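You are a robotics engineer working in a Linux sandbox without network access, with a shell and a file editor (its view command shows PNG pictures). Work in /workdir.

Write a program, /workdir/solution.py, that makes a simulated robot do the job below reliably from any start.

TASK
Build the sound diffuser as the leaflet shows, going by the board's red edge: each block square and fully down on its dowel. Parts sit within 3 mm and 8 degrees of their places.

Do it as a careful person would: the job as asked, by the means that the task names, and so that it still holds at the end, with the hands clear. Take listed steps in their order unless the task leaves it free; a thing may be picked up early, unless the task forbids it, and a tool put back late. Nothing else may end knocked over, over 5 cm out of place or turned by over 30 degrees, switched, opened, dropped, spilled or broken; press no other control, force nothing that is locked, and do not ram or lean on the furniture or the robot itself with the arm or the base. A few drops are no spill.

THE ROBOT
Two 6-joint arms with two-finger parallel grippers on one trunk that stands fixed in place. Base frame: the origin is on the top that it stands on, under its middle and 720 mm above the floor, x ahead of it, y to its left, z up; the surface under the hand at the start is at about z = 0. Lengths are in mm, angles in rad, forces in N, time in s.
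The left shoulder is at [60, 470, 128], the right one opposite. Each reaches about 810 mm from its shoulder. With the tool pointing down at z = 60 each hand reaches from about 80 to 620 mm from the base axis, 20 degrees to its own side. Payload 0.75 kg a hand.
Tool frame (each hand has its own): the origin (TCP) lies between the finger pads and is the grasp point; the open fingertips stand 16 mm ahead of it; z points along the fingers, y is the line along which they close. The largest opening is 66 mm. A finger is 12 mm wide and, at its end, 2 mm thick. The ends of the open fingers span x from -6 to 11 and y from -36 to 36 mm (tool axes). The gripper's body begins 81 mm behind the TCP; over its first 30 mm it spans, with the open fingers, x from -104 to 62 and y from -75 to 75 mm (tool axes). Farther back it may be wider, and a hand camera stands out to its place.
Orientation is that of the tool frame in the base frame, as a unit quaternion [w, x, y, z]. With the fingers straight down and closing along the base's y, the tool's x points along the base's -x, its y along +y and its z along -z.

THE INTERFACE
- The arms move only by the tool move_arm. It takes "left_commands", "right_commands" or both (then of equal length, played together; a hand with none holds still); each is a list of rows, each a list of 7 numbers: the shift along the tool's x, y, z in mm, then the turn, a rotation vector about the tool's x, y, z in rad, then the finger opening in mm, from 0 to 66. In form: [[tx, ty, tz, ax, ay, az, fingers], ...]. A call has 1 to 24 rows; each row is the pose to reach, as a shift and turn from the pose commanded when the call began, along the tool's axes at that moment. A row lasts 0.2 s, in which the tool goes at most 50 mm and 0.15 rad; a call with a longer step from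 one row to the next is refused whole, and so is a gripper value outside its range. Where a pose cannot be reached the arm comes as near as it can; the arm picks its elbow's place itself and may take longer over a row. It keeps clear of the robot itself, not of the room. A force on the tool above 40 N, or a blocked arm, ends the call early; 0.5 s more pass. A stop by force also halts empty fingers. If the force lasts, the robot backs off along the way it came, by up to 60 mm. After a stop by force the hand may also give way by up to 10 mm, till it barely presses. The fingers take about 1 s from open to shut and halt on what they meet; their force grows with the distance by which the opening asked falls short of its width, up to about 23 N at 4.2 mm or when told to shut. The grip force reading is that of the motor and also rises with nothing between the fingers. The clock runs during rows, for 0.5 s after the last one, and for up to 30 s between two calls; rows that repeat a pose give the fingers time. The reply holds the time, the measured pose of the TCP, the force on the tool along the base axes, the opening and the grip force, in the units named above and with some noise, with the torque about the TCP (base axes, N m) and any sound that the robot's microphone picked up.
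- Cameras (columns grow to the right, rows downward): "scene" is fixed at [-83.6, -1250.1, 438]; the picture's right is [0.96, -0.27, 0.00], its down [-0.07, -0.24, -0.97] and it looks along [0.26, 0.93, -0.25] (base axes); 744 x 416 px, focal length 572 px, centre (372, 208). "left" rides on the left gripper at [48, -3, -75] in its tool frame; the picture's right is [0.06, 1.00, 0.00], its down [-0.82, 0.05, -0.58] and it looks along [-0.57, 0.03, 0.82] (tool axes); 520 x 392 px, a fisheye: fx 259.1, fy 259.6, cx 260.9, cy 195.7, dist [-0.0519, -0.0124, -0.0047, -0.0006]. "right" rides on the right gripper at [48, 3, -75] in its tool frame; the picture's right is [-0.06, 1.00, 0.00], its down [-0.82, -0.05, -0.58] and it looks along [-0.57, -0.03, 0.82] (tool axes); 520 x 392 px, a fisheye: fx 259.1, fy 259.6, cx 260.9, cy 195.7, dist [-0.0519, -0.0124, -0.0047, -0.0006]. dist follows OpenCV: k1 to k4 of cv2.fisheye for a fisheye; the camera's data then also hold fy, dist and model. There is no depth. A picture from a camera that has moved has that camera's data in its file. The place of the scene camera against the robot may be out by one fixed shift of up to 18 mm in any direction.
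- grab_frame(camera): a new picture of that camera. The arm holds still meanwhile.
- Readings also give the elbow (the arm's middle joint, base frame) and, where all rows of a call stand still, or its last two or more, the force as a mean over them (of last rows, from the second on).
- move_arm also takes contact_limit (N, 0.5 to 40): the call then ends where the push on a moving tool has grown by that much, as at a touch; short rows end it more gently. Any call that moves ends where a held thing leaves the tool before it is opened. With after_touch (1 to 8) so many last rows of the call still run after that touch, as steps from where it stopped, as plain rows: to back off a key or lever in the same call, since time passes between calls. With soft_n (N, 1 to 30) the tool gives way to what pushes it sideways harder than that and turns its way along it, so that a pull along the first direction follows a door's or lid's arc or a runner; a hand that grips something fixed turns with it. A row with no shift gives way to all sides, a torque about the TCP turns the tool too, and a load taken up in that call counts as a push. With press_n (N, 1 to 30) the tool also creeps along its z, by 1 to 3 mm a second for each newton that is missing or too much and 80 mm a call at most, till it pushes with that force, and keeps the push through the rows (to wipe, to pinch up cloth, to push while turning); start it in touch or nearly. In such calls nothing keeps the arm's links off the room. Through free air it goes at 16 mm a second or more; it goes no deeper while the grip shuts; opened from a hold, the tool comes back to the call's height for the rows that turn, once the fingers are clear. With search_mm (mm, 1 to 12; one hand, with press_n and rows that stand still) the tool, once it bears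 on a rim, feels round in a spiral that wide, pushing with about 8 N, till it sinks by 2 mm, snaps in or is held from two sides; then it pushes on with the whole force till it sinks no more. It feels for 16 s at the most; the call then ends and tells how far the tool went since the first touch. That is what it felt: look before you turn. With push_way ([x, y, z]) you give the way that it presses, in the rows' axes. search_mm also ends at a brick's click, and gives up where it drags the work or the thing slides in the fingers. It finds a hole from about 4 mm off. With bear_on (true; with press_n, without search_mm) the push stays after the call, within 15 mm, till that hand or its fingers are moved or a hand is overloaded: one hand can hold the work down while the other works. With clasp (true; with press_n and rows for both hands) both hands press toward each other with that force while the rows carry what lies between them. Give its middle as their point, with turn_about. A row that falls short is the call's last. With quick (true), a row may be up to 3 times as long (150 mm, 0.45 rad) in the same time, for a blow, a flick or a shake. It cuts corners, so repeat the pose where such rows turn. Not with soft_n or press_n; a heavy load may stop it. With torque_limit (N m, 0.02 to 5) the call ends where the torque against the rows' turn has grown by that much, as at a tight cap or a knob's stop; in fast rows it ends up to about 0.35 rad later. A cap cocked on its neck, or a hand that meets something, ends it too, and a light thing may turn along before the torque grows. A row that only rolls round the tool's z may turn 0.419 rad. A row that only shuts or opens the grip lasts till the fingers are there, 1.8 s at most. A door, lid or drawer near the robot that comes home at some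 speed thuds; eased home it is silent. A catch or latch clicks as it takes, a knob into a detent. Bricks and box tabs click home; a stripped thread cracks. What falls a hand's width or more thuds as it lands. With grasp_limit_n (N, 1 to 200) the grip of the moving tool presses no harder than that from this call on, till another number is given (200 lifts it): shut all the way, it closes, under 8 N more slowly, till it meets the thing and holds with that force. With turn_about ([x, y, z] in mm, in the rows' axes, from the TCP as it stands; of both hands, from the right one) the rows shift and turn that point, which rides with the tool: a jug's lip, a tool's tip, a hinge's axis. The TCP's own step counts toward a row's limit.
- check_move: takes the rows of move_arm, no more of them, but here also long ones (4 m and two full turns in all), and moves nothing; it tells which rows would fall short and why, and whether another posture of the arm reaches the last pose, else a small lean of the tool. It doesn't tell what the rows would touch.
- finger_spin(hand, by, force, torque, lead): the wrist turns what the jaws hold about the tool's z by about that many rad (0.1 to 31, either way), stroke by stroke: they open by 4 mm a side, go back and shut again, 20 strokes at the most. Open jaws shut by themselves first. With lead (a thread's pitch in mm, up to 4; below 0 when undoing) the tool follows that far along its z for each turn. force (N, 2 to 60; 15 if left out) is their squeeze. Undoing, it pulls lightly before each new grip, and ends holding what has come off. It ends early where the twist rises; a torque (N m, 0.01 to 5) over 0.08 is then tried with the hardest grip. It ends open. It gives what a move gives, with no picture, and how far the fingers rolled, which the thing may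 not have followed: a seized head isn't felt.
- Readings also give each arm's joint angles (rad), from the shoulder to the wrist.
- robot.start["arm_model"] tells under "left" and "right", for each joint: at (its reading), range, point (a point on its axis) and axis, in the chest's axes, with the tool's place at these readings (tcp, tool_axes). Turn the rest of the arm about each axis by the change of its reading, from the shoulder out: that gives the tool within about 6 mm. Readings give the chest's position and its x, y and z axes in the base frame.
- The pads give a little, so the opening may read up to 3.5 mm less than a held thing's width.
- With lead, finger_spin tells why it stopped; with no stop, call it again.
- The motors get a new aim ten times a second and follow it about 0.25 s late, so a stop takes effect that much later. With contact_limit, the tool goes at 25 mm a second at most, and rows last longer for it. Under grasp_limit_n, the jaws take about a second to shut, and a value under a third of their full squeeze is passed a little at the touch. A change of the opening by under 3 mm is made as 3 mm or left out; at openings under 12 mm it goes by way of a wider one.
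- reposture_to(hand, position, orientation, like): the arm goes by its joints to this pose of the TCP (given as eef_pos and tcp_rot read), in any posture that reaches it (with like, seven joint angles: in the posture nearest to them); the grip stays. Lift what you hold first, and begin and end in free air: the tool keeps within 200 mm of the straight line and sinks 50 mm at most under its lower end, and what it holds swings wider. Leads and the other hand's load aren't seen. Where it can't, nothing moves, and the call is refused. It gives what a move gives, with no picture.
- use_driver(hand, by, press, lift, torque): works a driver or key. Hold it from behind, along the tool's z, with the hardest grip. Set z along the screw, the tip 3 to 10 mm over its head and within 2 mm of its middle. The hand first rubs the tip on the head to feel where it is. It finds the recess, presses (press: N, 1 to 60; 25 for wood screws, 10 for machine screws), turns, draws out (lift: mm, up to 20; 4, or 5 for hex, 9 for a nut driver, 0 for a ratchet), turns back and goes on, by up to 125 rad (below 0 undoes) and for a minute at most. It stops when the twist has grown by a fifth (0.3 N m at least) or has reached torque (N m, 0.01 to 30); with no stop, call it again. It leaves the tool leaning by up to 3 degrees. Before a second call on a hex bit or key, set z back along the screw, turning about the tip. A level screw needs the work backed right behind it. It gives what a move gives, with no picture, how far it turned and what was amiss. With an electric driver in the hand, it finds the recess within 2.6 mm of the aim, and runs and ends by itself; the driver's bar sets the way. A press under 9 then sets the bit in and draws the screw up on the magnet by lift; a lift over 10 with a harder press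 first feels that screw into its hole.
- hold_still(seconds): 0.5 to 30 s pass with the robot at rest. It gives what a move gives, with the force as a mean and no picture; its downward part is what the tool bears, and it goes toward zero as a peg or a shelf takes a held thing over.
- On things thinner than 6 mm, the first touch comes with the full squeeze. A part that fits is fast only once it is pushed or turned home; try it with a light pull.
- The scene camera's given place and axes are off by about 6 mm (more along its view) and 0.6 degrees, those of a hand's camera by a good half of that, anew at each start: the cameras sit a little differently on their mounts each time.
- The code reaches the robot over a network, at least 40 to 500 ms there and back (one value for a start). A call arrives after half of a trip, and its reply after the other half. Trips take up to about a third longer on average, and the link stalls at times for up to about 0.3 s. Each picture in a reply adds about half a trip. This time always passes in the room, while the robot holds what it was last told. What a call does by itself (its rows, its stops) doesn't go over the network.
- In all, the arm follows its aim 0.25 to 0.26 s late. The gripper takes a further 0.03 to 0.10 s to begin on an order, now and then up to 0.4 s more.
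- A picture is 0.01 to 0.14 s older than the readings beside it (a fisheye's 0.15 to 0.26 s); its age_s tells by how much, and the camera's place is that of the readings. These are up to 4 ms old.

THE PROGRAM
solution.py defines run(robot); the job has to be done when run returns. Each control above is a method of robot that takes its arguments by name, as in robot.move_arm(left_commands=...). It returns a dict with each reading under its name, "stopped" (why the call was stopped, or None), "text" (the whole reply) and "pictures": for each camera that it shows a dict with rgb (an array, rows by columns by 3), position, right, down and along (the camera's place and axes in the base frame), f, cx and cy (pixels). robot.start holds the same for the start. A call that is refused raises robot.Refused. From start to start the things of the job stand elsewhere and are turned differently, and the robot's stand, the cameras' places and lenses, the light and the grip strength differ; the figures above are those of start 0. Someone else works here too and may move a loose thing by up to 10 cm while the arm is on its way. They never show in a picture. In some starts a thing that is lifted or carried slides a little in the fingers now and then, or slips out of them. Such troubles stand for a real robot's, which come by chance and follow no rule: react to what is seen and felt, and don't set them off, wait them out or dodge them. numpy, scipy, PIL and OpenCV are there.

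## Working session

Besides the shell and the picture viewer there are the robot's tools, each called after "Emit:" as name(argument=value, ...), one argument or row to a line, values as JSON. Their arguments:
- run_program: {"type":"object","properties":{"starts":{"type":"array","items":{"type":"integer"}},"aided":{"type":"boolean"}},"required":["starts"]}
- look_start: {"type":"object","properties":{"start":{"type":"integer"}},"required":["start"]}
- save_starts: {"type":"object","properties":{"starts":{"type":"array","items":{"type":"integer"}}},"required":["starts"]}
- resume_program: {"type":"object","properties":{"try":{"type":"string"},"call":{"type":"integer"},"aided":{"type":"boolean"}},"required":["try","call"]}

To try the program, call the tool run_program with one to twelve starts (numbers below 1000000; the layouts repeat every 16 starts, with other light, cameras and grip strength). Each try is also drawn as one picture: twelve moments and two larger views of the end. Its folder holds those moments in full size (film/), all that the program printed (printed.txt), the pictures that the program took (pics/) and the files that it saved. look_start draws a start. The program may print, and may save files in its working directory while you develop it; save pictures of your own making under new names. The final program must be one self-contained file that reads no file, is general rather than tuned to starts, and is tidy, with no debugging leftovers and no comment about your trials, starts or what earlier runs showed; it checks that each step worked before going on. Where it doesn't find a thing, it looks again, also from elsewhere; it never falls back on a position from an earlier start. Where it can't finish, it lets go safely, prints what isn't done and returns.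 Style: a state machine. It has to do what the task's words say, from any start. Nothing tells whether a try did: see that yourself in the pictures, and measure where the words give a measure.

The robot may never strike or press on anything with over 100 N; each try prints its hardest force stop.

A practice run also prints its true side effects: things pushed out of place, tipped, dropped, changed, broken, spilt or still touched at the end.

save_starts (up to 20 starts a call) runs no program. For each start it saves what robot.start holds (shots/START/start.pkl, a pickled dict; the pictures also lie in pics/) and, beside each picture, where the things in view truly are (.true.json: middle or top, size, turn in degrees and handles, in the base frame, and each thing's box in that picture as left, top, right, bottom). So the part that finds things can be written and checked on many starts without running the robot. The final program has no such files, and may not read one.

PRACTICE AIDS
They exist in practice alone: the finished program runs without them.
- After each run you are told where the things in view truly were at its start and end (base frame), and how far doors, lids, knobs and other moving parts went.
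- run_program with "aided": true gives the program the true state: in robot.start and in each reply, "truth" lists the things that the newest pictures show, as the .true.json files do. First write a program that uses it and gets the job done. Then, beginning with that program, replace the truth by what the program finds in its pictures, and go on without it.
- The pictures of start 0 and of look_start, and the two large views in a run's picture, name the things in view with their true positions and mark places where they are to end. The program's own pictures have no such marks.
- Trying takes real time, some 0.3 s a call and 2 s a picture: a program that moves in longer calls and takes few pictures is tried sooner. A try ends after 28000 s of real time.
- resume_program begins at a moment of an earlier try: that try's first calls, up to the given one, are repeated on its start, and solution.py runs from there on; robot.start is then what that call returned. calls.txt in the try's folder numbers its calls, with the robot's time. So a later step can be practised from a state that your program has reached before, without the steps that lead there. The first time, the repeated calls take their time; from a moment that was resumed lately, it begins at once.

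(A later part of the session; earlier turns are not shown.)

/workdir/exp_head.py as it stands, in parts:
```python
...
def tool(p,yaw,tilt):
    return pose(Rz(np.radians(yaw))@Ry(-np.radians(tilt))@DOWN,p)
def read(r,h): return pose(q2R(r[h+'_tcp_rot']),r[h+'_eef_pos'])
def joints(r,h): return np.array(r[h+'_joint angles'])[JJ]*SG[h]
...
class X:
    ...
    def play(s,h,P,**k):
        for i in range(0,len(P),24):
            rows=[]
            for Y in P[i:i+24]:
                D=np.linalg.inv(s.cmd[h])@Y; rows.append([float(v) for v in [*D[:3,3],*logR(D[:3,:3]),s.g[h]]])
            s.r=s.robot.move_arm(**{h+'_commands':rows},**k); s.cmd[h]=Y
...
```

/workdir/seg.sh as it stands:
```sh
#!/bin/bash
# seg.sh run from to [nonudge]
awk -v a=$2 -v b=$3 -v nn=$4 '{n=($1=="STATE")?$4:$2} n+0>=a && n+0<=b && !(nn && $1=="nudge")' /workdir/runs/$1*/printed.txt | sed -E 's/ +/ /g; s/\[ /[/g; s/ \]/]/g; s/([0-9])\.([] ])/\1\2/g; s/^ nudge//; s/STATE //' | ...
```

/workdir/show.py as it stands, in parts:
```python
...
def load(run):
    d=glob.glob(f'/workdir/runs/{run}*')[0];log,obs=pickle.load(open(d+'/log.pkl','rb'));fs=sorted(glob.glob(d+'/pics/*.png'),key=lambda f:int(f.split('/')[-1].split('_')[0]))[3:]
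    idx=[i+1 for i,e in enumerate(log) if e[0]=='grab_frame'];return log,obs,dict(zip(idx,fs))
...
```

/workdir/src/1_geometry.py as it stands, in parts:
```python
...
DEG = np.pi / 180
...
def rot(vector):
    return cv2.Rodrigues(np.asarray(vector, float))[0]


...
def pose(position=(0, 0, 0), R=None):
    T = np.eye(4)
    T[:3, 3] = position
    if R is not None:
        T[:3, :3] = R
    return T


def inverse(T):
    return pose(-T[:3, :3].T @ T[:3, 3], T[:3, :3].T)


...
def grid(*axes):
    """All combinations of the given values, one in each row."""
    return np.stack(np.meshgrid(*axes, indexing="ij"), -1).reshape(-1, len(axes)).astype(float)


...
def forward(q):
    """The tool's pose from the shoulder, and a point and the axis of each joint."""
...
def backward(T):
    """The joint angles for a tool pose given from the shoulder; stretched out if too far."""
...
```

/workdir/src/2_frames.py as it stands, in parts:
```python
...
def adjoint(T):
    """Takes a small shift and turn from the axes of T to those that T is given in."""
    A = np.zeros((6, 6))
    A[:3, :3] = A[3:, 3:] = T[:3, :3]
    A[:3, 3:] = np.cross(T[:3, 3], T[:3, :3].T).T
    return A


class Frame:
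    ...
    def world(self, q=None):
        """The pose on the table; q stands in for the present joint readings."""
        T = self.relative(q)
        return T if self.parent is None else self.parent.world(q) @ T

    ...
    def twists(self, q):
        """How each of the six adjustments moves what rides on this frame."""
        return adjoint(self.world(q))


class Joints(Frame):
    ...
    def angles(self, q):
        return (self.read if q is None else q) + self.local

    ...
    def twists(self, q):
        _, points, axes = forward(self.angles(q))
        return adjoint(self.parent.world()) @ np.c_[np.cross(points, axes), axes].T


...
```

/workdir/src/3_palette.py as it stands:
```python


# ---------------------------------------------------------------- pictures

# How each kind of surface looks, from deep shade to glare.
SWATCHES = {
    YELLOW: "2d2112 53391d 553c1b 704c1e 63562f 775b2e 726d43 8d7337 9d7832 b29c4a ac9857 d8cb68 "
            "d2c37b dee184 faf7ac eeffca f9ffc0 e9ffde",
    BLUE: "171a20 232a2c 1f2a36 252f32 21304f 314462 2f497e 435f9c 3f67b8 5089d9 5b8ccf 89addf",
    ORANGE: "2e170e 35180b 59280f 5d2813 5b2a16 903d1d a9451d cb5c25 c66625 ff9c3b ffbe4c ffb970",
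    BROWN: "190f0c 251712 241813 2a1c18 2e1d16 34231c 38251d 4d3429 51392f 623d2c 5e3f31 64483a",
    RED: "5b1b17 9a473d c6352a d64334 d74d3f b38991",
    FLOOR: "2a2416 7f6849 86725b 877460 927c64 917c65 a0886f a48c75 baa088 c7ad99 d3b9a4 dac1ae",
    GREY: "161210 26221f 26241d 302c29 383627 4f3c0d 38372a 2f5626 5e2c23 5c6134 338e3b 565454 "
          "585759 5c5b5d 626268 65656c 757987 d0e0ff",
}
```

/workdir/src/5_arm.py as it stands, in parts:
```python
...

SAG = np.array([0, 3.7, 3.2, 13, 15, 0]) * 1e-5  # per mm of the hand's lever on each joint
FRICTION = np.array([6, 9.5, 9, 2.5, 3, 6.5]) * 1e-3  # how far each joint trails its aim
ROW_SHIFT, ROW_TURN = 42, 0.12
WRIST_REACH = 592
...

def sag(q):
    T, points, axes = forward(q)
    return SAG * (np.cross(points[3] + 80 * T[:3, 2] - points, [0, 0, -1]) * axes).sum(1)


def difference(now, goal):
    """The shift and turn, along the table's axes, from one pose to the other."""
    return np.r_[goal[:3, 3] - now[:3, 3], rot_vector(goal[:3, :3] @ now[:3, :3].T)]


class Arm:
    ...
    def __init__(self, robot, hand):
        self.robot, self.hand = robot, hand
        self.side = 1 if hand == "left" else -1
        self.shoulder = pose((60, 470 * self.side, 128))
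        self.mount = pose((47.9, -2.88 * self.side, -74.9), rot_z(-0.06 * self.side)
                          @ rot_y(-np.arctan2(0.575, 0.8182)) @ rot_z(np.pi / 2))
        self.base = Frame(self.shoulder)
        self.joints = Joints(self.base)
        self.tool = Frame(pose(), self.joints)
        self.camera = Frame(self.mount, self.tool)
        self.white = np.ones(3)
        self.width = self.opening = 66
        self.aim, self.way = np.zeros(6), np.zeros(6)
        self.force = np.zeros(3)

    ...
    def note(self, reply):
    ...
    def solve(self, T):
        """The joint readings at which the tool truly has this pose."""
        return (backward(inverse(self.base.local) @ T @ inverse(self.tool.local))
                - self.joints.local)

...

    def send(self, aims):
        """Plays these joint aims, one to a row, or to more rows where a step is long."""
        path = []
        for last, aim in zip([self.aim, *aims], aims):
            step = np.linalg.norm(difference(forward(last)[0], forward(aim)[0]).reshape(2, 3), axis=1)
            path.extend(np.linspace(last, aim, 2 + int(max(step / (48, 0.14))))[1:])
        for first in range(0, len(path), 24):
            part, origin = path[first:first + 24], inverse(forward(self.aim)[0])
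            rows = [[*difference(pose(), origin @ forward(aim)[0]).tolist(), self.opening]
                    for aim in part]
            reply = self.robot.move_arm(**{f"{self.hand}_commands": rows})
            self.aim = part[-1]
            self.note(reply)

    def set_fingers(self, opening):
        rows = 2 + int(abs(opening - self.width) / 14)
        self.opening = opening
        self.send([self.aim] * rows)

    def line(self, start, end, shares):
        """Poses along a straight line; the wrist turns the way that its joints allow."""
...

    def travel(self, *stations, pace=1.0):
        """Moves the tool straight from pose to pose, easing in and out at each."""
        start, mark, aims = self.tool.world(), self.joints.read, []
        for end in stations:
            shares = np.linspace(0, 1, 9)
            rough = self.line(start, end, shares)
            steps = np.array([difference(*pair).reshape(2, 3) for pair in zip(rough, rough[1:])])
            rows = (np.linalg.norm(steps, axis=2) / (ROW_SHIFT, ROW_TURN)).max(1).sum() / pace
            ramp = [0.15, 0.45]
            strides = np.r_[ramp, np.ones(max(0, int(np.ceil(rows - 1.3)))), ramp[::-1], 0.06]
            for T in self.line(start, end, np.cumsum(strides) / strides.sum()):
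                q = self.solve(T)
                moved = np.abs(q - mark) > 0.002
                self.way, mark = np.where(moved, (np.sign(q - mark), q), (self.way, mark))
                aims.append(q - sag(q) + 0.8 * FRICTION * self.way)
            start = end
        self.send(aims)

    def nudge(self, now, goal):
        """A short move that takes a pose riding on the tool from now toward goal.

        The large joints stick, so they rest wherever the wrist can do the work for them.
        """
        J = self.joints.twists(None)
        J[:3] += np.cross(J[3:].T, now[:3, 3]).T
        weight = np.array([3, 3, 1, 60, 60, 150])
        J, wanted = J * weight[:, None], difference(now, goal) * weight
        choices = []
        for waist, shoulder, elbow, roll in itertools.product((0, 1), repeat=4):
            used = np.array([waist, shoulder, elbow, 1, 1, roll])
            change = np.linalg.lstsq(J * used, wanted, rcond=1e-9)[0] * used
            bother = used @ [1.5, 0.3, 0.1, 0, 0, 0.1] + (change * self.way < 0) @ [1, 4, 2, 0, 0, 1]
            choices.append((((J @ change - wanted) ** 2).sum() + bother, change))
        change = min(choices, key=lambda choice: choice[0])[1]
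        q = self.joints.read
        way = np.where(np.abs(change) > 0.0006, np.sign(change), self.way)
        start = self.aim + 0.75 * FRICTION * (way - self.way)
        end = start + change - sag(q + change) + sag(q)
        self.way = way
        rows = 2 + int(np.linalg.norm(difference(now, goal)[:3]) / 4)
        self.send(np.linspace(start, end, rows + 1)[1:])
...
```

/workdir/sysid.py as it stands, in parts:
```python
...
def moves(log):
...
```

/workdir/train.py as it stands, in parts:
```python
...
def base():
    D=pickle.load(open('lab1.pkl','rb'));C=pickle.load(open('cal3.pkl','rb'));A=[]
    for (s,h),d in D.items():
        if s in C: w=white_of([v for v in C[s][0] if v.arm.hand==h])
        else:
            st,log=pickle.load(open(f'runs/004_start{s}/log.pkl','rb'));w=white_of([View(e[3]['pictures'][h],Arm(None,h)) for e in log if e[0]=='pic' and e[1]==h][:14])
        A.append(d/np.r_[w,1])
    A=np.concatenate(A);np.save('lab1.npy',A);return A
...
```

```bash
cd /workdir && cat > t29.py <<'E'
from sysid import *
np.set_printoptions(precision=1,linewidth=250)
for run in sys.argv[1:]:
    log=pickle.load(open(glob.glob(f'runs/{run}*')[0]+'/log.pkl','rb'));tags=[e[3] for e in log];M=moves([e[:3] for e in log])
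    for t in dict.fromkeys(tags):
        if t=='go': continue
        m=[x for x in M if tags[x['i']-1]==t]
        if not m: continue
        lag=np.array([x['a']+sag(x['q'])-x['q'] for x in m])*1e3
        print(run,t,'sd',lag.std(0));print('   j3',lag[:,3]);print('   j4',lag[:,4])
E
python t29.py 013 014 | sed -E 's/ +/ /g'
```

```text
013 ramp3 sd [0.3 2.1 2.7 1.8 3.5 3. ]
 j3 [-1.6 -0.4 0.5 1. 1.9 3.1 4.1 1.4 2.4 4.4 1. 1.7 2.7 0.2 1.3 1.6 2.6 3.6 3.6 4.6 5.5 6.5 1.7 1.2 1.6 2.4]
 j4 [-1.6 0.9 1. 1.8 1.6 1.2 1.2 4.6 4.6 4.7 4.7 4.7 4.8 1.5 0.1 -0.3 -0.1 -0.8 -0.5 -0.5 -0.3 -0.3 -0.6 -8.1 -7.4 -7. ]
013 ramp3x3 sd [0.4 0.3 3. 2.4 3.2 0.4]
 j3 [-0.8 -4.2 -5.9 -6.8 -0.8 -3.7 -6.6 -8.7 -0.9 -3.9 -6.9 -2.4 -3. -5.9 -1.8 -4. ]
 j4 [-5.6 0.1 1.7 1.9 4.6 4.7 4.7 4.6 -0.1 0. -0.2 8.6 1.5 -0.5 -0.5 -0.2]
013 alt3 sd [0.3 0.3 1. 4.2 3.2 0.4]
 j3 [ 0.9 -4.9 3.5 -5.4 3.3 -5.9 -1.2 -5.3 -0.9 -6.4 5.8 -5.4 3.4 -5.1]
 j4 [ 4.9 1.4 10.7 1.3 -0. -2.1 4.8 -1.1 2.7 1.6 2.9 5.1 4.7 -0.4]
013 wig3 sd [0.2 0.2 0.5 1.7 2.5 0.2]
 j3 [ 2.7 -1.5 -2.7 -3. -1.4 -2.7 -0.1 -4.7 -0.5 -1.5 -1.5 -3.7 -1.5 -2.8]
 j4 [ 3.6 6.9 4.8 7.1 -2.1 5.8 4.1 4.7 8.5 3.8 3.8 1.6 4.5 1.8]
013 ramp4 sd [0.5 0.3 1. 1.1 2.8 0.2]
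 j3 [-2.9 -2.9 -2.9 -2.9 -0.9 -1.5 -0.8 0.1 -0.5 -0.6 -0.2 -0.2 -0.3 -3. -3. -2.3 -2.3 -1.8 -1.8 -1.8 -0.3 -0.1 -0.2 -0.2 -0.2 -0.2]
 j4 [ 3.4 5.2 6.2 8.2 3.2 3.2 4.2 5.9 6.2 7.1 8.3 9.3 10.2 -0.3 2.6 5.1 6.1 7.1 8.2 10.5 6.9 7.3 8.3 9.3 10.3 11.2]
013 ramp3x4 sd [0.3 0.3 0.8 0.3 3.1 0.5]
 j3 [-0.2 -0.3 -0.3 -0.1 -0.1 -0.2 0.2 0.2 0.5 -0.3 -0.3 -0.3 0.6 0.6 0. 0.1]
 j4 [ 6.2 3.2 0.2 6.9 3.9 0.8 6. 1.8 -1.2 4.3 -0.5 -3.5 5.7 2. 7.2 4.4]
013 alt4 sd [0.4 0.3 0.6 1.8 4.7 0.2]
 j3 [-1.9 -1.8 -5.4 -5.2 -3.7 -3.2 -7.4 -3.9 -1.5 -2.4 -4.6 -6.1 -1.8 -1.5]
 j4 [ 9.9 1.2 9.4 0.7 11.1 2.4 10.8 -2.9 5.1 -1.6 1.9 2.1 9.3 1.1]
013 wig4 sd [0.3 0.4 0.6 1.2 4. 0.2]
 j3 [-4.9 -2.6 -2.9 -3. -1.4 -2.3 -4.8 -3.2 -3.1 -3.6 -2.6 -5.2 -5.2 -5.3]
 j4 [12.4 3.3 10.1 10.3 7.8 8.2 6.8 1.7 10.8 4.7 13.2 1.5 1.3 3.2]
014 after sd [0.8 1.2 3.8 1.8 3. 1.7]
 j3 [-0. 0.5 0.2 2.4 -3.2 -1.9 -2.5 -0.4 -2.2 -1.6 2. 1.9]
 j4 [-0.1 -7.9 -2.3 -3.8 -4.2 1.6 -5.3 -0.3 -0. -2.4 -8. -4.9]
014 pure sd [0.2 0.5 3.6 0.2 2. 0.1]
 j3 [2.3 1.9 2.2 2.4 2.5 2.5 2.3 2.5 2.1 2.1 2.5 2.4]
 j4 [-2.4 -2.4 -2.4 -4.8 3.5 -2.9 -3.5 -2.3 -2.2 -3.5 -0.1 -3.2]
014 eps sd [0.3 0.2 3.1 0.5 1.7 0.4]
 j3 [ 1.5 1.2 0.8 0.4 0.5 0.5 0.2 0.2 1. -0.1 0. 0. ]
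 j4 [-3.2 -2.2 -3.1 0.4 -1.6 0.3 0. -0.6 -2.4 -5. -3.5 -3.6]
014 const sd [0.4 1. 3.4 1. 2.7 0.5]
 j3 [-1.7 -1.9 -0.3 -2. 0.1 -1.8 0.2 -1.7 0.9 -0.5 0.9 -0.7]
 j4 [-4.2 -4.2 -3.9 -5.5 0.9 -7.4 0.6 -3.4 -3.8 -1.9 1. -6.1]
014 last sd [0.4 0.9 3.4 0.9 2.6 0.8]
 j3 [ 1.6 -0.7 1. -0.5 1.4 -0.3 2. -0.1 1.2 -0.6 1.1 -0. ]
 j4 [-1.5 -5.2 0.4 -3.9 1.6 -4.6 0.4 -5.4 -1.9 -2. 1.6 -5.2]
014 lastsoft sd [0.4 0.9 1.5 0.9 1.8 0.4]
 j3 [ 2. 0.3 2. -0.4 1.2 0.2 1.1 0.2 1.8 -0.7 1.4 0.6]
 j4 [-2.3 -5. -2.1 -7. -0.4 -5.1 -2.1 -3.4 -3.3 -6. -2. -3.9]
014 lastbig sd [4.1 9.9 8.7 3.4 2.8 5.3]
 j3 [ 0.9 -2.8 1.4 -3. 2.8 -2.4 -2.5 -5. 1.1 -9.6 2.4 -1.4]
 j4 [-1.6 -7.4 1. -2.3 2.5 -2.2 -1.8 -5.2 -1. -5.8 -1.3 -5.8]
014 xramp sd [0.7 1.6 1.4 0.3 1. 0.8]
 j3 [-0.3 -0.4 -0.4 0.1 0.2 -0.2 0.2 0.1 0. -0. -0. 0.5 0.1 -0.1 -0.1 0.7 0.5 0.6 0.3 0.6]
 j4 [-3.8 -2.7 -4.3 -4.7 -4. -1.8 -3.1 -5.3 -3.5 -5.3 -2.5 -2.5 -3.9 -3.4 -2.7 -3.4 -3.9 -4.5 -1.7 -3.3]
014 yramp sd [0.7 7.9 4.2 0.4 1. 0.8]
 j3 [ 0.6 0.5 0.8 0.7 0.4 0.3 0.3 0.5 0.3 0.1 -0.2 -0.1 0.5 0.5 -0.3 0.3 0.2 0.3 1.1 1.1]
 j4 [-1.9 -1.2 -0.4 0.4 1. 0.5 1.3 -1. -0.2 1. -0.7 -1.3 -0.3 -1.3 -1. -0.9 -1.8 -2. -0.5 0.3]
```

```bash
cd /workdir && cat > t29.py <<'E'
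from sysid import *
np.set_printoptions(precision=1,linewidth=250)
for arg in sys.argv[1:]:
    run,*ts=arg.split(':')
    log=pickle.load(open(glob.glob(f'runs/{run}*')[0]+'/log.pkl','rb'));tags=[e[3] for e in log];M=moves([e[:3] for e in log])
    for t in ts:
        m=[x for x in M if tags[x['i']-1]==t]
        lag=np.array([x['a']+sag(x['q'])-x['q'] for x in m])*1e3;dq=np.array([x['q']-x['q0'] for x in m])*1e3
        print(run,t,'q',m[0]['q'],'da',(m[1]['a']-m[1]['a0'])*1e3,'dt',np.diff([x['t'] for x in m]).mean())
        for j in range(6): print('   dq%d'%j,dq[:,j],'lag',lag[[0,-1],j])
        print('   pitchlag',lag[:,[1,2,4]].sum(1))
E
python t29.py 014:xramp:yramp:pure:after 011:half:back 012:plainstep | sed -E 's/ +/ /g; s/\.([] ])/\1/g; s/-0([] ])/0\1/g'
```

```text
014 xramp q [-1 0.5 1.2 0 1.5 0.6] da [ 0.8 -2.2 3.5 0 -1.4 0.8] dt 1.036842105263159
 dq0 [ 1 0.8 0.1 1.4 1.2 1 0.9 1 0.7 0.1 0 1.3 0.1 0.8 1.2 0.7 0.3 3 -0.3 0.3] lag [2.1 3.4]
 dq1 [0 -0.8 -0.3 0 -1.7 -2.1 -3 -2.5 -1.4 -0.7 -3.8 -2.6 -1 -3.7 -1.7 -3.1 -1.6 -2.2 -1.2 -1.5] lag [-11 -16.9]
 dq2 [ 3.7 5 0.1 2.9 5 5.9 2.1 2.1 4.3 -0.1 8.1 2.6 1.9 5.6 3.5 2.7 2.5 3.1 5.1 0.1] lag [ 9.5 12.1]
 dq3 [-1.2 0.1 0 -0.5 -0.1 0.4 -0.4 0.1 0 0 0 -0.5 0.3 0.2 0 -0.7 0.1 -0.1 0.3 -0.3] lag [-0.3 0.6]
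 dq4 [-3.4 -2.5 0.2 -0.9 -2.1 -3.5 0.1 0.9 -3.1 0.5 -4.1 -1.3 0.1 -1.8 -1.9 -0.5 -0.8 -0.6 -4.1 0.4] lag [-3.8 -3.3]
 dq5 [ 1.6 0.4 0 1.8 1.1 0.4 1.5 1.5 0.3 0 0 1.7 0 0.9 0.5 1.4 0.1 3.6 1.1 -1.1] lag [3.2 3.7]
 pitchlag [ -5.3 -7 -7.1 -9.1 -10.3 -10.6 -9.8 -10.3 -10.2 -9.8 -10 -8.7 -9.8 -10 -9.8 -8.9 -9 -9.4 -9.2 -8.2]
014 yramp q [-1 0.4 1.3 0 1.4 0.6] da [ 1.2 1.5 -2.3 0 0.9 1.2] dt 1.0421052631578938
 dq0 [ 2.9 0.9 1 0.4 1.2 2.1 0 2.9 0.1 0.4 1.5 1.7 0.3 3.4 -0.2 0.4 1 2.1 0.8 2.2] lag [1.7 2.2]
 dq1 [-2.5 -0.3 -0.1 -0.1 -0.4 -0.6 -0.3 -0.3 0.2 0 -0.1 0.4 0.1 -0.1 0.4 0.8 1.6 1.5 1.6 0.3] lag [-13 11.4]
 dq2 [ 3.6 0.1 -0.1 -0.1 -0.1 -0.1 -0.5 -2.5 -1.1 -1.6 -5.3 -3.5 -1.3 -1.7 -1.6 -3.1 -3.5 -3.4 -0.3 -1.1] lag [ 6.2 -9.1]
 dq3 [ 0 0 -0.4 0.1 0.2 0.1 0 -0.2 0.2 0.1 0.3 -0.1 -0.6 -0.1 0.8 -0.6 0.1 -0.2 -0.8 0 ] lag [0.6 1.1]
 dq4 [-0.6 0.2 0.1 0.1 0.2 1.4 0.1 3.3 0 -0.2 2.7 1.5 -0.1 1.9 0.6 0.8 1.9 1.1 -0.5 0.2] lag [-1.9 0.3]
 dq5 [ 1.9 1.5 1.6 0.2 0.5 2.1 0 3 0 0.2 1.7 1.9 0.2 3.2 -0.2 0.2 1.5 2.1 0.4 2.6] lag [3.1 3.2]
 pitchlag [-8.7 -8.7 -8.6 -8.4 -8.2 -8.9 -8.2 -8.6 -7.7 -5.9 -3.1 -1.4 -0.1 -0.2 0.4 1.9 2 2.7 1.9 2.6]
014 pure q [-1 0.5 1.2 0 1.5 0.6] da [0 0 0 0 0 0] dt 2.0454545454545454
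 dq0 [-0.2 -0.3 0.6 0 0.2 -0.4 -0.3 0.2 0.3 -0.1 -0.2 -0.1] lag [-1.5 -1.3]
 dq1 [0 -0.3 -0.8 0.2 0.4 0 -0.2 -0.7 0.2 0.1 -0.6 1.1] lag [1.3 1.8]
 dq2 [ 2.7 4.9 -3.3 -0.7 10.3 -9 -4.4 6.1 -3.8 -1.6 8.1 -6.5] lag [9.8 9.6]
 dq3 [-0.4 0.4 -0.3 -0.2 -0.1 0 0.2 -0.3 0.4 0 -0.4 0.1] lag [2.3 2.4]
 dq4 [-2.5 -0.1 0 2.4 -8.4 6.4 0.7 -1.3 -0.1 1.3 -3.5 3.1] lag [-2.4 -3.2]
 dq5 [-1.4 -0.2 0.3 0 0.1 -0.2 -0.2 0.1 0.1 0 0 -0.1] lag [-0.7 -0.6]
 pitchlag [ 8.7 4.1 8.2 6.3 3.9 6.5 10.4 6.2 9.9 10 5.9 8.3]
014 after q [-1 0.5 1.2 0 1.5 0.6] da [0 0 0 0 0 0] dt 3.4909090909090916
 dq0 [-0.2 0 0.1 0 -0.1 0 0.2 -0.1 0 -0.6 0.4 0.6] lag [-3 -1.8]
 dq1 [-0.1 0.1 -0.9 0.2 0.2 0 -0.4 0.2 -0.1 -0.2 0 0.5] lag [6.3 1.3]
 dq2 [ -5.1 -7.5 -6.3 -2.9 -2.2 1.3 -13.8 0.7 -1.8 -5 -8.4 0.8] lag [ 6.6 12.5]
 dq3 [ 0.1 -0.2 -0.5 0 0 0 -0.8 -0.6 0 1.6 -1.7 0.2] lag [0 1.9]
 dq4 [ 4.4 1.7 3 2.1 0.6 -1.6 4.7 3 2.1 6.6 7 -0.8] lag [-0.1 -4.9]
 dq5 [ 0.5 0 0.1 0 0 0 0.1 0 0 -0.4 0.3 0.3] lag [-0.1 -2.1]
 pitchlag [12.8 7 10 10.3 10.3 9.6 11.1 5.2 6.4 8.1 8.1 8.9]
011 half q [-1.1 0.7 0.6 0 1.8 0.5] da [0 0.8 -3.2 0 2.4 0 ] dt 1.0363636363636362
 dq0 [ 0 -0.1 0 -0.4 0 -0.3 0.4 -0.1 -0.2 0.3 -0.1 0 ] lag [-0.8 -0.3]
 dq1 [ 0.1 0 0.1 -0.1 -0.2 0.2 -0.5 0.1 -0.7 0 -0.1 0.9] lag [2.8 3.9]
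 dq2 [ 0.1 0.3 0.1 1.2 0.7 0 1.3 0.2 8.3 0.6 0.1 -6 ] lag [ -0.4 -10.4]
 dq3 [0 0 0 -0.1 0 0.8 -1 0 0.6 -0.8 0 0.6] lag [-1.2 -1.3]
 dq4 [-0.1 0.2 -0.1 -1 -0.8 0 -0.3 0.1 -4.9 0.3 0.1 7.8] lag [3.6 4.4]
 dq5 [0 0 0 -0.2 0 -0.1 0.1 -0.1 0 0.1 -0.1 0.1] lag [-0.2 0.1]
 pitchlag [ 6 5.4 5.3 5.1 5.4 5.2 4.6 4.3 1.6 0.8 0.6 -2.1]
011 back q [-1.1 0.7 0.6 0 1.8 0.5] da [0 0 0 0 0 0] dt 1.2454545454545458
 dq0 [0 0 -0.4 0 0.2 0.1 0.1 -0.3 -0.1 0.2 0.1 0.2] lag [-0.3 -0.3]
 dq1 [ 0.6 -0.5 -0.2 0 0.1 0.1 -0.4 -0.1 0.1 0.4 -0.1 -0.8] lag [3.3 4.7]
 dq2 [-1.7 0.6 -0.6 0 -0.3 -0.5 2.6 -0.3 -0.7 -0.2 0.2 6.3] lag [ -8.7 -15.8]
 dq3 [0 0 0.1 0 -0.6 -0.2 -0.2 1.1 -0.3 0.3 0 -0.2] lag [-1.3 -1.3]
 dq4 [ 0.3 -0.7 -2.2 0 -0.9 2.5 -1.7 -0.5 4.7 -3.9 0.2 -3.9] lag [ 4.1 10.5]
 dq5 [0 0 -0.2 0 0 0 0 0 -0.1 0.1 0 0 ] lag [0.1 0.1]
 pitchlag [-1.3 -0.7 2.3 2.3 3.5 1.4 0.9 1.7 -2.5 1.3 1.1 -0.5]
012 plainstep q [-1.1 0.8 0.6 0 1.8 0.5] da [ 0 -2.8 12 0 -9.2 0 ] dt 1.2384615384615385
 dq0 [-0.4 0.5 0.1 0 -0.4 -0.1 0.3 0.1 -0.2 0.5 -0.4 -0.2 0 -0.1] lag [-0.2 -0.1]
 dq1 [-0.1 -1.8 -0.7 -2.6 -2 0 -1.2 -1.4 -5.5 -3.6 -1 -0.8 -1.1 -0.4] lag [-14.5 -16.5]
 dq2 [-0.5 20.8 7.9 13.7 6.9 6.1 15.9 7.3 17.5 12.3 2.3 10.2 1.6 12.4] lag [13.8 10.6]
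 dq3 [ 0.4 -0.8 0 0 0.1 0 -0.2 0 0.8 -1 0.6 -0.3 0.2 0 ] lag [-1.7 -1.1]
 dq4 [ -2 -13.6 -6.8 -12 -5.6 -6 -11.8 -6.7 -11.4 -8 -5.8 -7.4 -2.9 -11.5] lag [-5.7 -3.9]
 dq5 [-0.2 0.2 0 0 -0.2 -0.1 0.1 0 -0.1 0.2 -0.1 -0.1 0 -0.1] lag [0.1 0.2]
 pitchlag [ -6.4 -11.8 -12.2 -11.4 -10.7 -10.7 -13.6 -12.9 -13.5 -14.2 -9.6 -11.7 -9.3 -9.8]
```

```bash
cd /workdir && cp -r src src_v1 && python - <<'E'
import re
p='src/5_arm.py';s=open(p).read()
s=s.replace("""SAG = np.array([0, 3.7, 3.2, 13, 15, 0]) * 1e-5  # per mm of the hand's lever on each joint
FRICTION = np.array([6, 9.5, 9, 2.5, 3, 6.5]) * 1e-3  # how far each joint trails its aim
""","""SAG = np.array([0, 4.5, 3.4, 13, 15, 0]) * 1e-5  # per mm of the hand's lever on each joint
PLAY = np.array([3.8, 12.5, 8, 1.5, 1.5, 4]) * 1e-3  # how far each joint trails its aim
""")
s=s.replace("""        self.aim, self.way = np.zeros(6), np.zeros(6)
""","""        self.aim, self.bias = np.zeros(6), np.zeros(6)
""")
s=s.replace("""def sag(q):
    T, points, axes = forward(q)
    return SAG * (np.cross(points[3] + 80 * T[:3, 2] - points, [0, 0, -1]) * axes).sum(1)
""","""def sag(q):
    T, points, axes = forward(q)
    return SAG * (np.cross(points[3] + 80 * T[:3, 2] - points, [0, 0, -1]) * axes).sum(1)


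def follow(q, pull):
    \"\"\"Where sticky joints come to rest when they are pulled toward these angles.\"\"\"
    return np.clip(q, pull - PLAY, pull + PLAY)
""")
a=s.index("    def send(self, aims):");b=s.index("    def set_fingers")
s=s[:a]+'''    def send(self, aims):
        """Plays these joint aims, one to a row or more, and learns from where the joints end."""
        path, expected = [], self.joints.read
        for last, aim in zip([self.aim, *aims], aims):
            step = np.linalg.norm(difference(forward(last)[0], forward(aim)[0]).reshape(2, 3), axis=1)
            path.extend(np.linspace(last, aim, 2 + int(max(step / (48, 0.14))))[1:])
            expected = follow(expected, aim + sag(aim) + self.bias)
        for first in range(0, len(path), 24):
            part, origin = path[first:first + 24], inverse(forward(self.aim)[0])
            rows = [[*difference(pose(), origin @ forward(aim)[0]).tolist(), self.opening]
                    for aim in part]
            reply = self.robot.move_arm(**{f"{self.hand}_commands": rows})
            self.aim = part[-1]
            self.note(reply)
        self.bias = np.clip(self.bias + 0.5 * (self.joints.read - expected), -0.012, 0.012)

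'''+s[b:]
a=s.index("    def travel(");
s=s[:a]+'''    def travel(self, *stations, pace=1.0):
        """Moves the tool straight from pose to pose, easing in and out at each."""
        start, mark, aims = self.tool.world(), self.joints.read, []
        way = np.clip((self.aim + sag(mark) + self.bias - mark) / PLAY, -1, 1)
        for end in stations:
            rough = self.line(start, end, np.linspace(0, 1, 9))
            steps = np.array([difference(*pair).reshape(2, 3) for pair in zip(rough, rough[1:])])
            rows = (np.linalg.norm(steps, axis=2) / (ROW_SHIFT, ROW_TURN)).max(1).sum() / pace
            ramp = [0.15, 0.45]
            strides = np.r_[ramp, np.ones(max(0, int(np.ceil(rows - 1.3)))), ramp[::-1], 0.06]
            for T in self.line(start, end, np.cumsum(strides) / strides.sum()):
                q = self.solve(T)
                way, mark = np.where(np.abs(q - mark) > 0.002, (np.sign(q - mark), q), (way, mark))
                aims.append(q - sag(q) - self.bias + PLAY * way)
            start = end
        self.send(aims)

    def jacobian(self, frame):
        """How each joint shifts and turns a frame that rides on the tool."""
        return adjoint(pose(-frame.world()[:3, 3])) @ self.joints.twists(None)

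    def nudge(self, frame, goal, square=True):
        """A short move that takes a frame riding on the tool to the goal, allowing for play.

        The arm makes small turns coarsely, so it squares the frame only where that is well off.
        """
        q, wanted = self.joints.read, difference(frame.world(), goal)
        turn = wanted[3:] * (square and np.linalg.norm(wanted[3:]) > 1.2 * DEG)
        to_joints, effect = np.linalg.inv(self.jacobian(self.tool)), self.jacobian(frame)[:3]
        pull = self.aim + sag(q) + self.bias + to_joints[:, 3:] @ turn
        shift = plain = wanted[:3] + np.cross(turn, difference(frame.world(), self.tool.world())[:3])
        for stride in (1.2, 0.4, 0.1):
            tries = shift + grid(range(-7, 8), range(-7, 8), range(-20, 21)) * stride
            miss = (follow(q, pull + tries @ to_joints[:, :3].T) - q) @ effect.T - wanted[:3]
            shift = tries[(miss ** 2 @ [4, 4, 1] + 0.01 * ((tries - plain) ** 2).sum(1)).argmin()]
        T, axes = forward(self.aim)[0], self.base.local[:3, :3]
        rows = 2 + int(np.linalg.norm(shift) / 5)
        shares = (1 - np.cos(np.linspace(0, np.pi, rows + 1)[1:])) / 2
        self.send([backward(pose(T[:3, 3] + share * shift @ axes, rot(share * turn @ axes) @ T[:3, :3]))
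                   for share in shares])

    def steer(self, frame, goal, within, height_within=2.0):
        """Nudges till the frame, which rides on the tool, is at the goal."""
        for _ in range(6):
            off = difference(frame.world(), goal)
            if (np.hypot(*off[:2]) < within and abs(off[2]) < height_within
                    and np.linalg.norm(off[3:]) < 2 * DEG):
                break
            self.nudge(frame, goal)
'''
open(p,'w').write(s)
E
python show.py 010_start18 r 61 63 65 67 69 72 74 76 2>&1 | tail -3; ./seg.sh 010_start18 0 100 | head; grep grab runs/010_start18/calls.txt | tail -9
```

```text
survey call 0 t 0 
read_leaflet call 60 t 110.3 
Giving up: the leaflet cannot be read.
finish call 75 t 148.4 
Not done: row 1, column 1.
Not done: row 1, column 2.
Not done: row 1, column 3.
Not done: row 1, column 5.
Not done: row 2, column 1.
Not done: row 2, column 2.
58 107.1 s grab_frame
60 110.6 s grab_frame
62 117.7 s grab_frame
64 121.1 s grab_frame
66 125.0 s grab_frame
68 129.4 s grab_frame
70 134.3 s grab_frame
72 141.1 s grab_frame
75 148.6 s grab_frame
```

View /workdir/v/a.png

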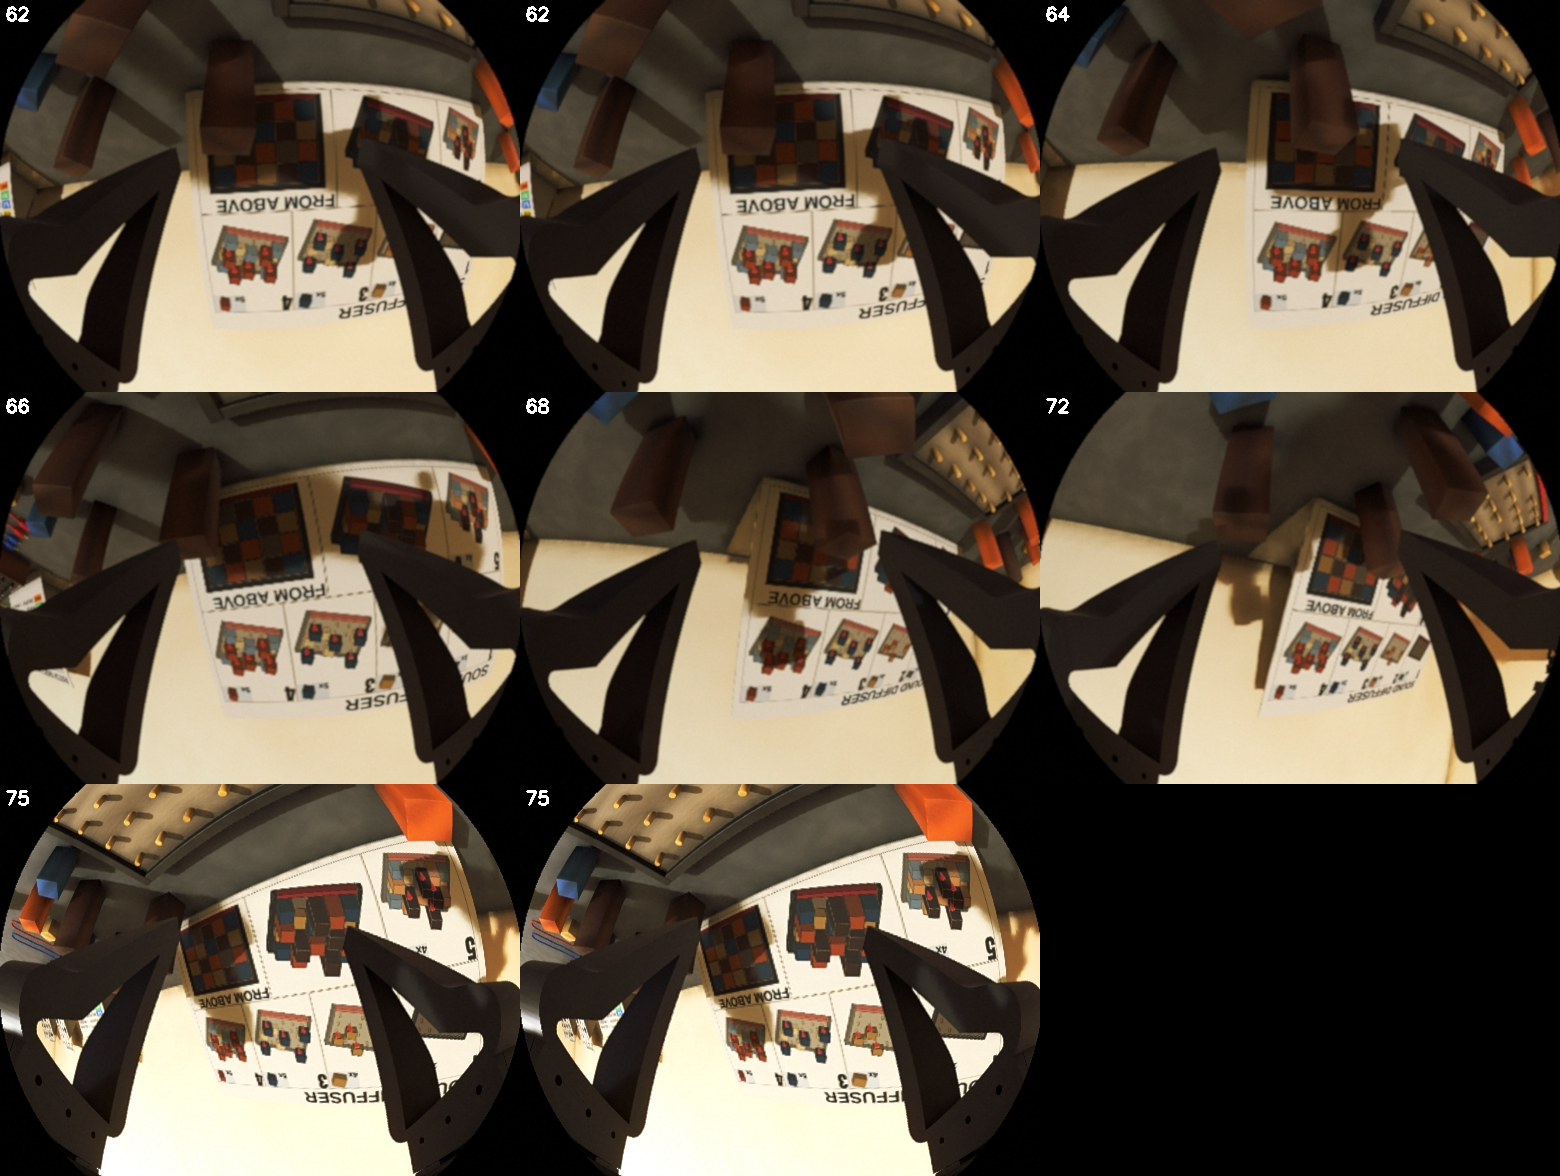

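```bash
cd /workdir && cat t21.py; python train.py lab2.npy lab3.npy; python show.py 010_start19 RCO 1319 1322 1323 >/dev/null; ./seg.sh 010_start19 1309 1330 1
```

```text
from lab import *
out={}
for f in sorted(glob.glob('runs/008_*/log.pkl')):
    t0=time.time();st,log=pickle.load(open(f,'rb'));arms={h:Arm(None,h) for h in('left','right')}
    V=[View(e[4]['pictures'][e[0]],arms[e[0]]) for e in log];S=Scene(arms.values());si={}
    K=(0,1,2,12,3,5)
    for h,a in arms.items():
        vs=[v for v in V if v.arm is a];a.white=white_of(vs)
        for v in vs: v.develop(a.white)
        si[a]=S.sight_board([vs[k] for k in K])
    S.calibrate([V[k+o] for k in K for o in(0,14)],si)
    for v in V: v.place()
    vs=[V[k+o] for k in(0,1,2,3,4,5) for o in(0,14)];S.leaflet=find_leaflet(vs);S.plan=read_plan(vs,S.leaflet,S.cells)
    S.discover(V);S.review(V,WIDE);S.review(V,NARROW)
    E=[]
    for t in truthblocks(st['truth']):
        d=min((xyy(b.local)-xyy(t.local) for b in S.blocks if t.kind==b.kind),key=lambda d:np.hypot(*d[:2]));E.append([np.hypot(*d[:2]),abs((d[2]+45)%90-45)])
    print(f[-10:-8],''.join('YBON-'[S.plan.get(c,4)] for c in CELLS),len(S.blocks),np.max(E,0),xyy(S.board.local),round(time.time()-t0),end=' ');t0=time.time()
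    P=Planner(S,list(arms.values()));o=''
    for n in range(30):
        if not S.open_cells(): break
        m=P.next_move(min(S.plan[c] for c in S.open_cells()))
        if m is None: o+=' FAIL';break
        t=np.arccos(-m.hold[2,2])/DEG
        o+=' %s%s%s%.0f%s:%.0f'%('YBON'[m.block.kind],m.arm.hand[0],'' if m.cell else '*',t,'d' if m.block.height-m.hold[2,3]>10 else '',m.cost)
        S.put(m.block,m.goal.parent,m.goal.local,[1]*6);m.block.cell=m.cell
    print(round(time.time()-t0),'\n  ',o)
[[0.89 0.   0.04 0.01 0.   0.04 0.02]
 [0.   0.98 0.   0.   0.   0.   0.02]
 [0.05 0.   0.93 0.01 0.   0.01 0.  ]
 [0.01 0.   0.   0.93 0.   0.04 0.01]
 [0.   0.   0.   0.   0.99 0.   0.  ]
 [0.03 0.   0.   0.04 0.   0.79 0.13]
 [0.01 0.01 0.   0.01 0.   0.06 0.92]]
 obs 1309 all 0.82 board 0.80 block 0.88/71 seating [0.3 -0.6 0.5 0.4] bd [341.8 -1.7 -0.7]
choose call 1309 t 1574.3 
approach call 1309 t 1574.3 right brown at [390.6 -311.5 -0] -> (2, 3) cost 2.4 tilt -12 depth 6
 obs 1312 all 0.95 board 0.00 block 0.94/62 at [391 -309.4 -0] bd [342.1 -1.2 -0.7]
 obs 1314 all 0.91 board 0.00 block 0.93/84 at [390.8 -309.2 -0] bd [342 -1.2 -0.7]
grasp call 1314 t 1582.8 
lift call 1317 t 1588.0 
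 obs 1319 all 0.90 board 0.00 block 0.86/64 inhand [-1.5 -0 1.8 0 1.2 0] err [26.4 -269.9 6.8 -1.8 -1.7 -125.7] bd [342 -1.2 -0.7]
carry call 1319 t 1589.8 
align call 1321 t 1598.5 
 obs 1322 all 0.79 board 0.85 block 0.56/63 inhand [-1.7 -0 2 -0 1.2 0] err [-0.1 2.2 88.2 -0.5 -0 0] bd [342.1 -1.3 -0.7]
 obs 1322 all 0.57 board 0.65 block 0.07/45 inhand [1.6 -0 31.7 0 -2.1 0.1] err [2.9 2 59.8 -0.4 3.4 -0] bd [342.1 -1.3 -0.7]
lost call 1322 t 1598.5 
choose call 1324 t 1601.9 
search call 1324 t 1601.9 
```

```bash
cd /workdir && python show.py 010_start19 rc 1319 1322 1160 >/dev/null
```

```text
(no output)
```

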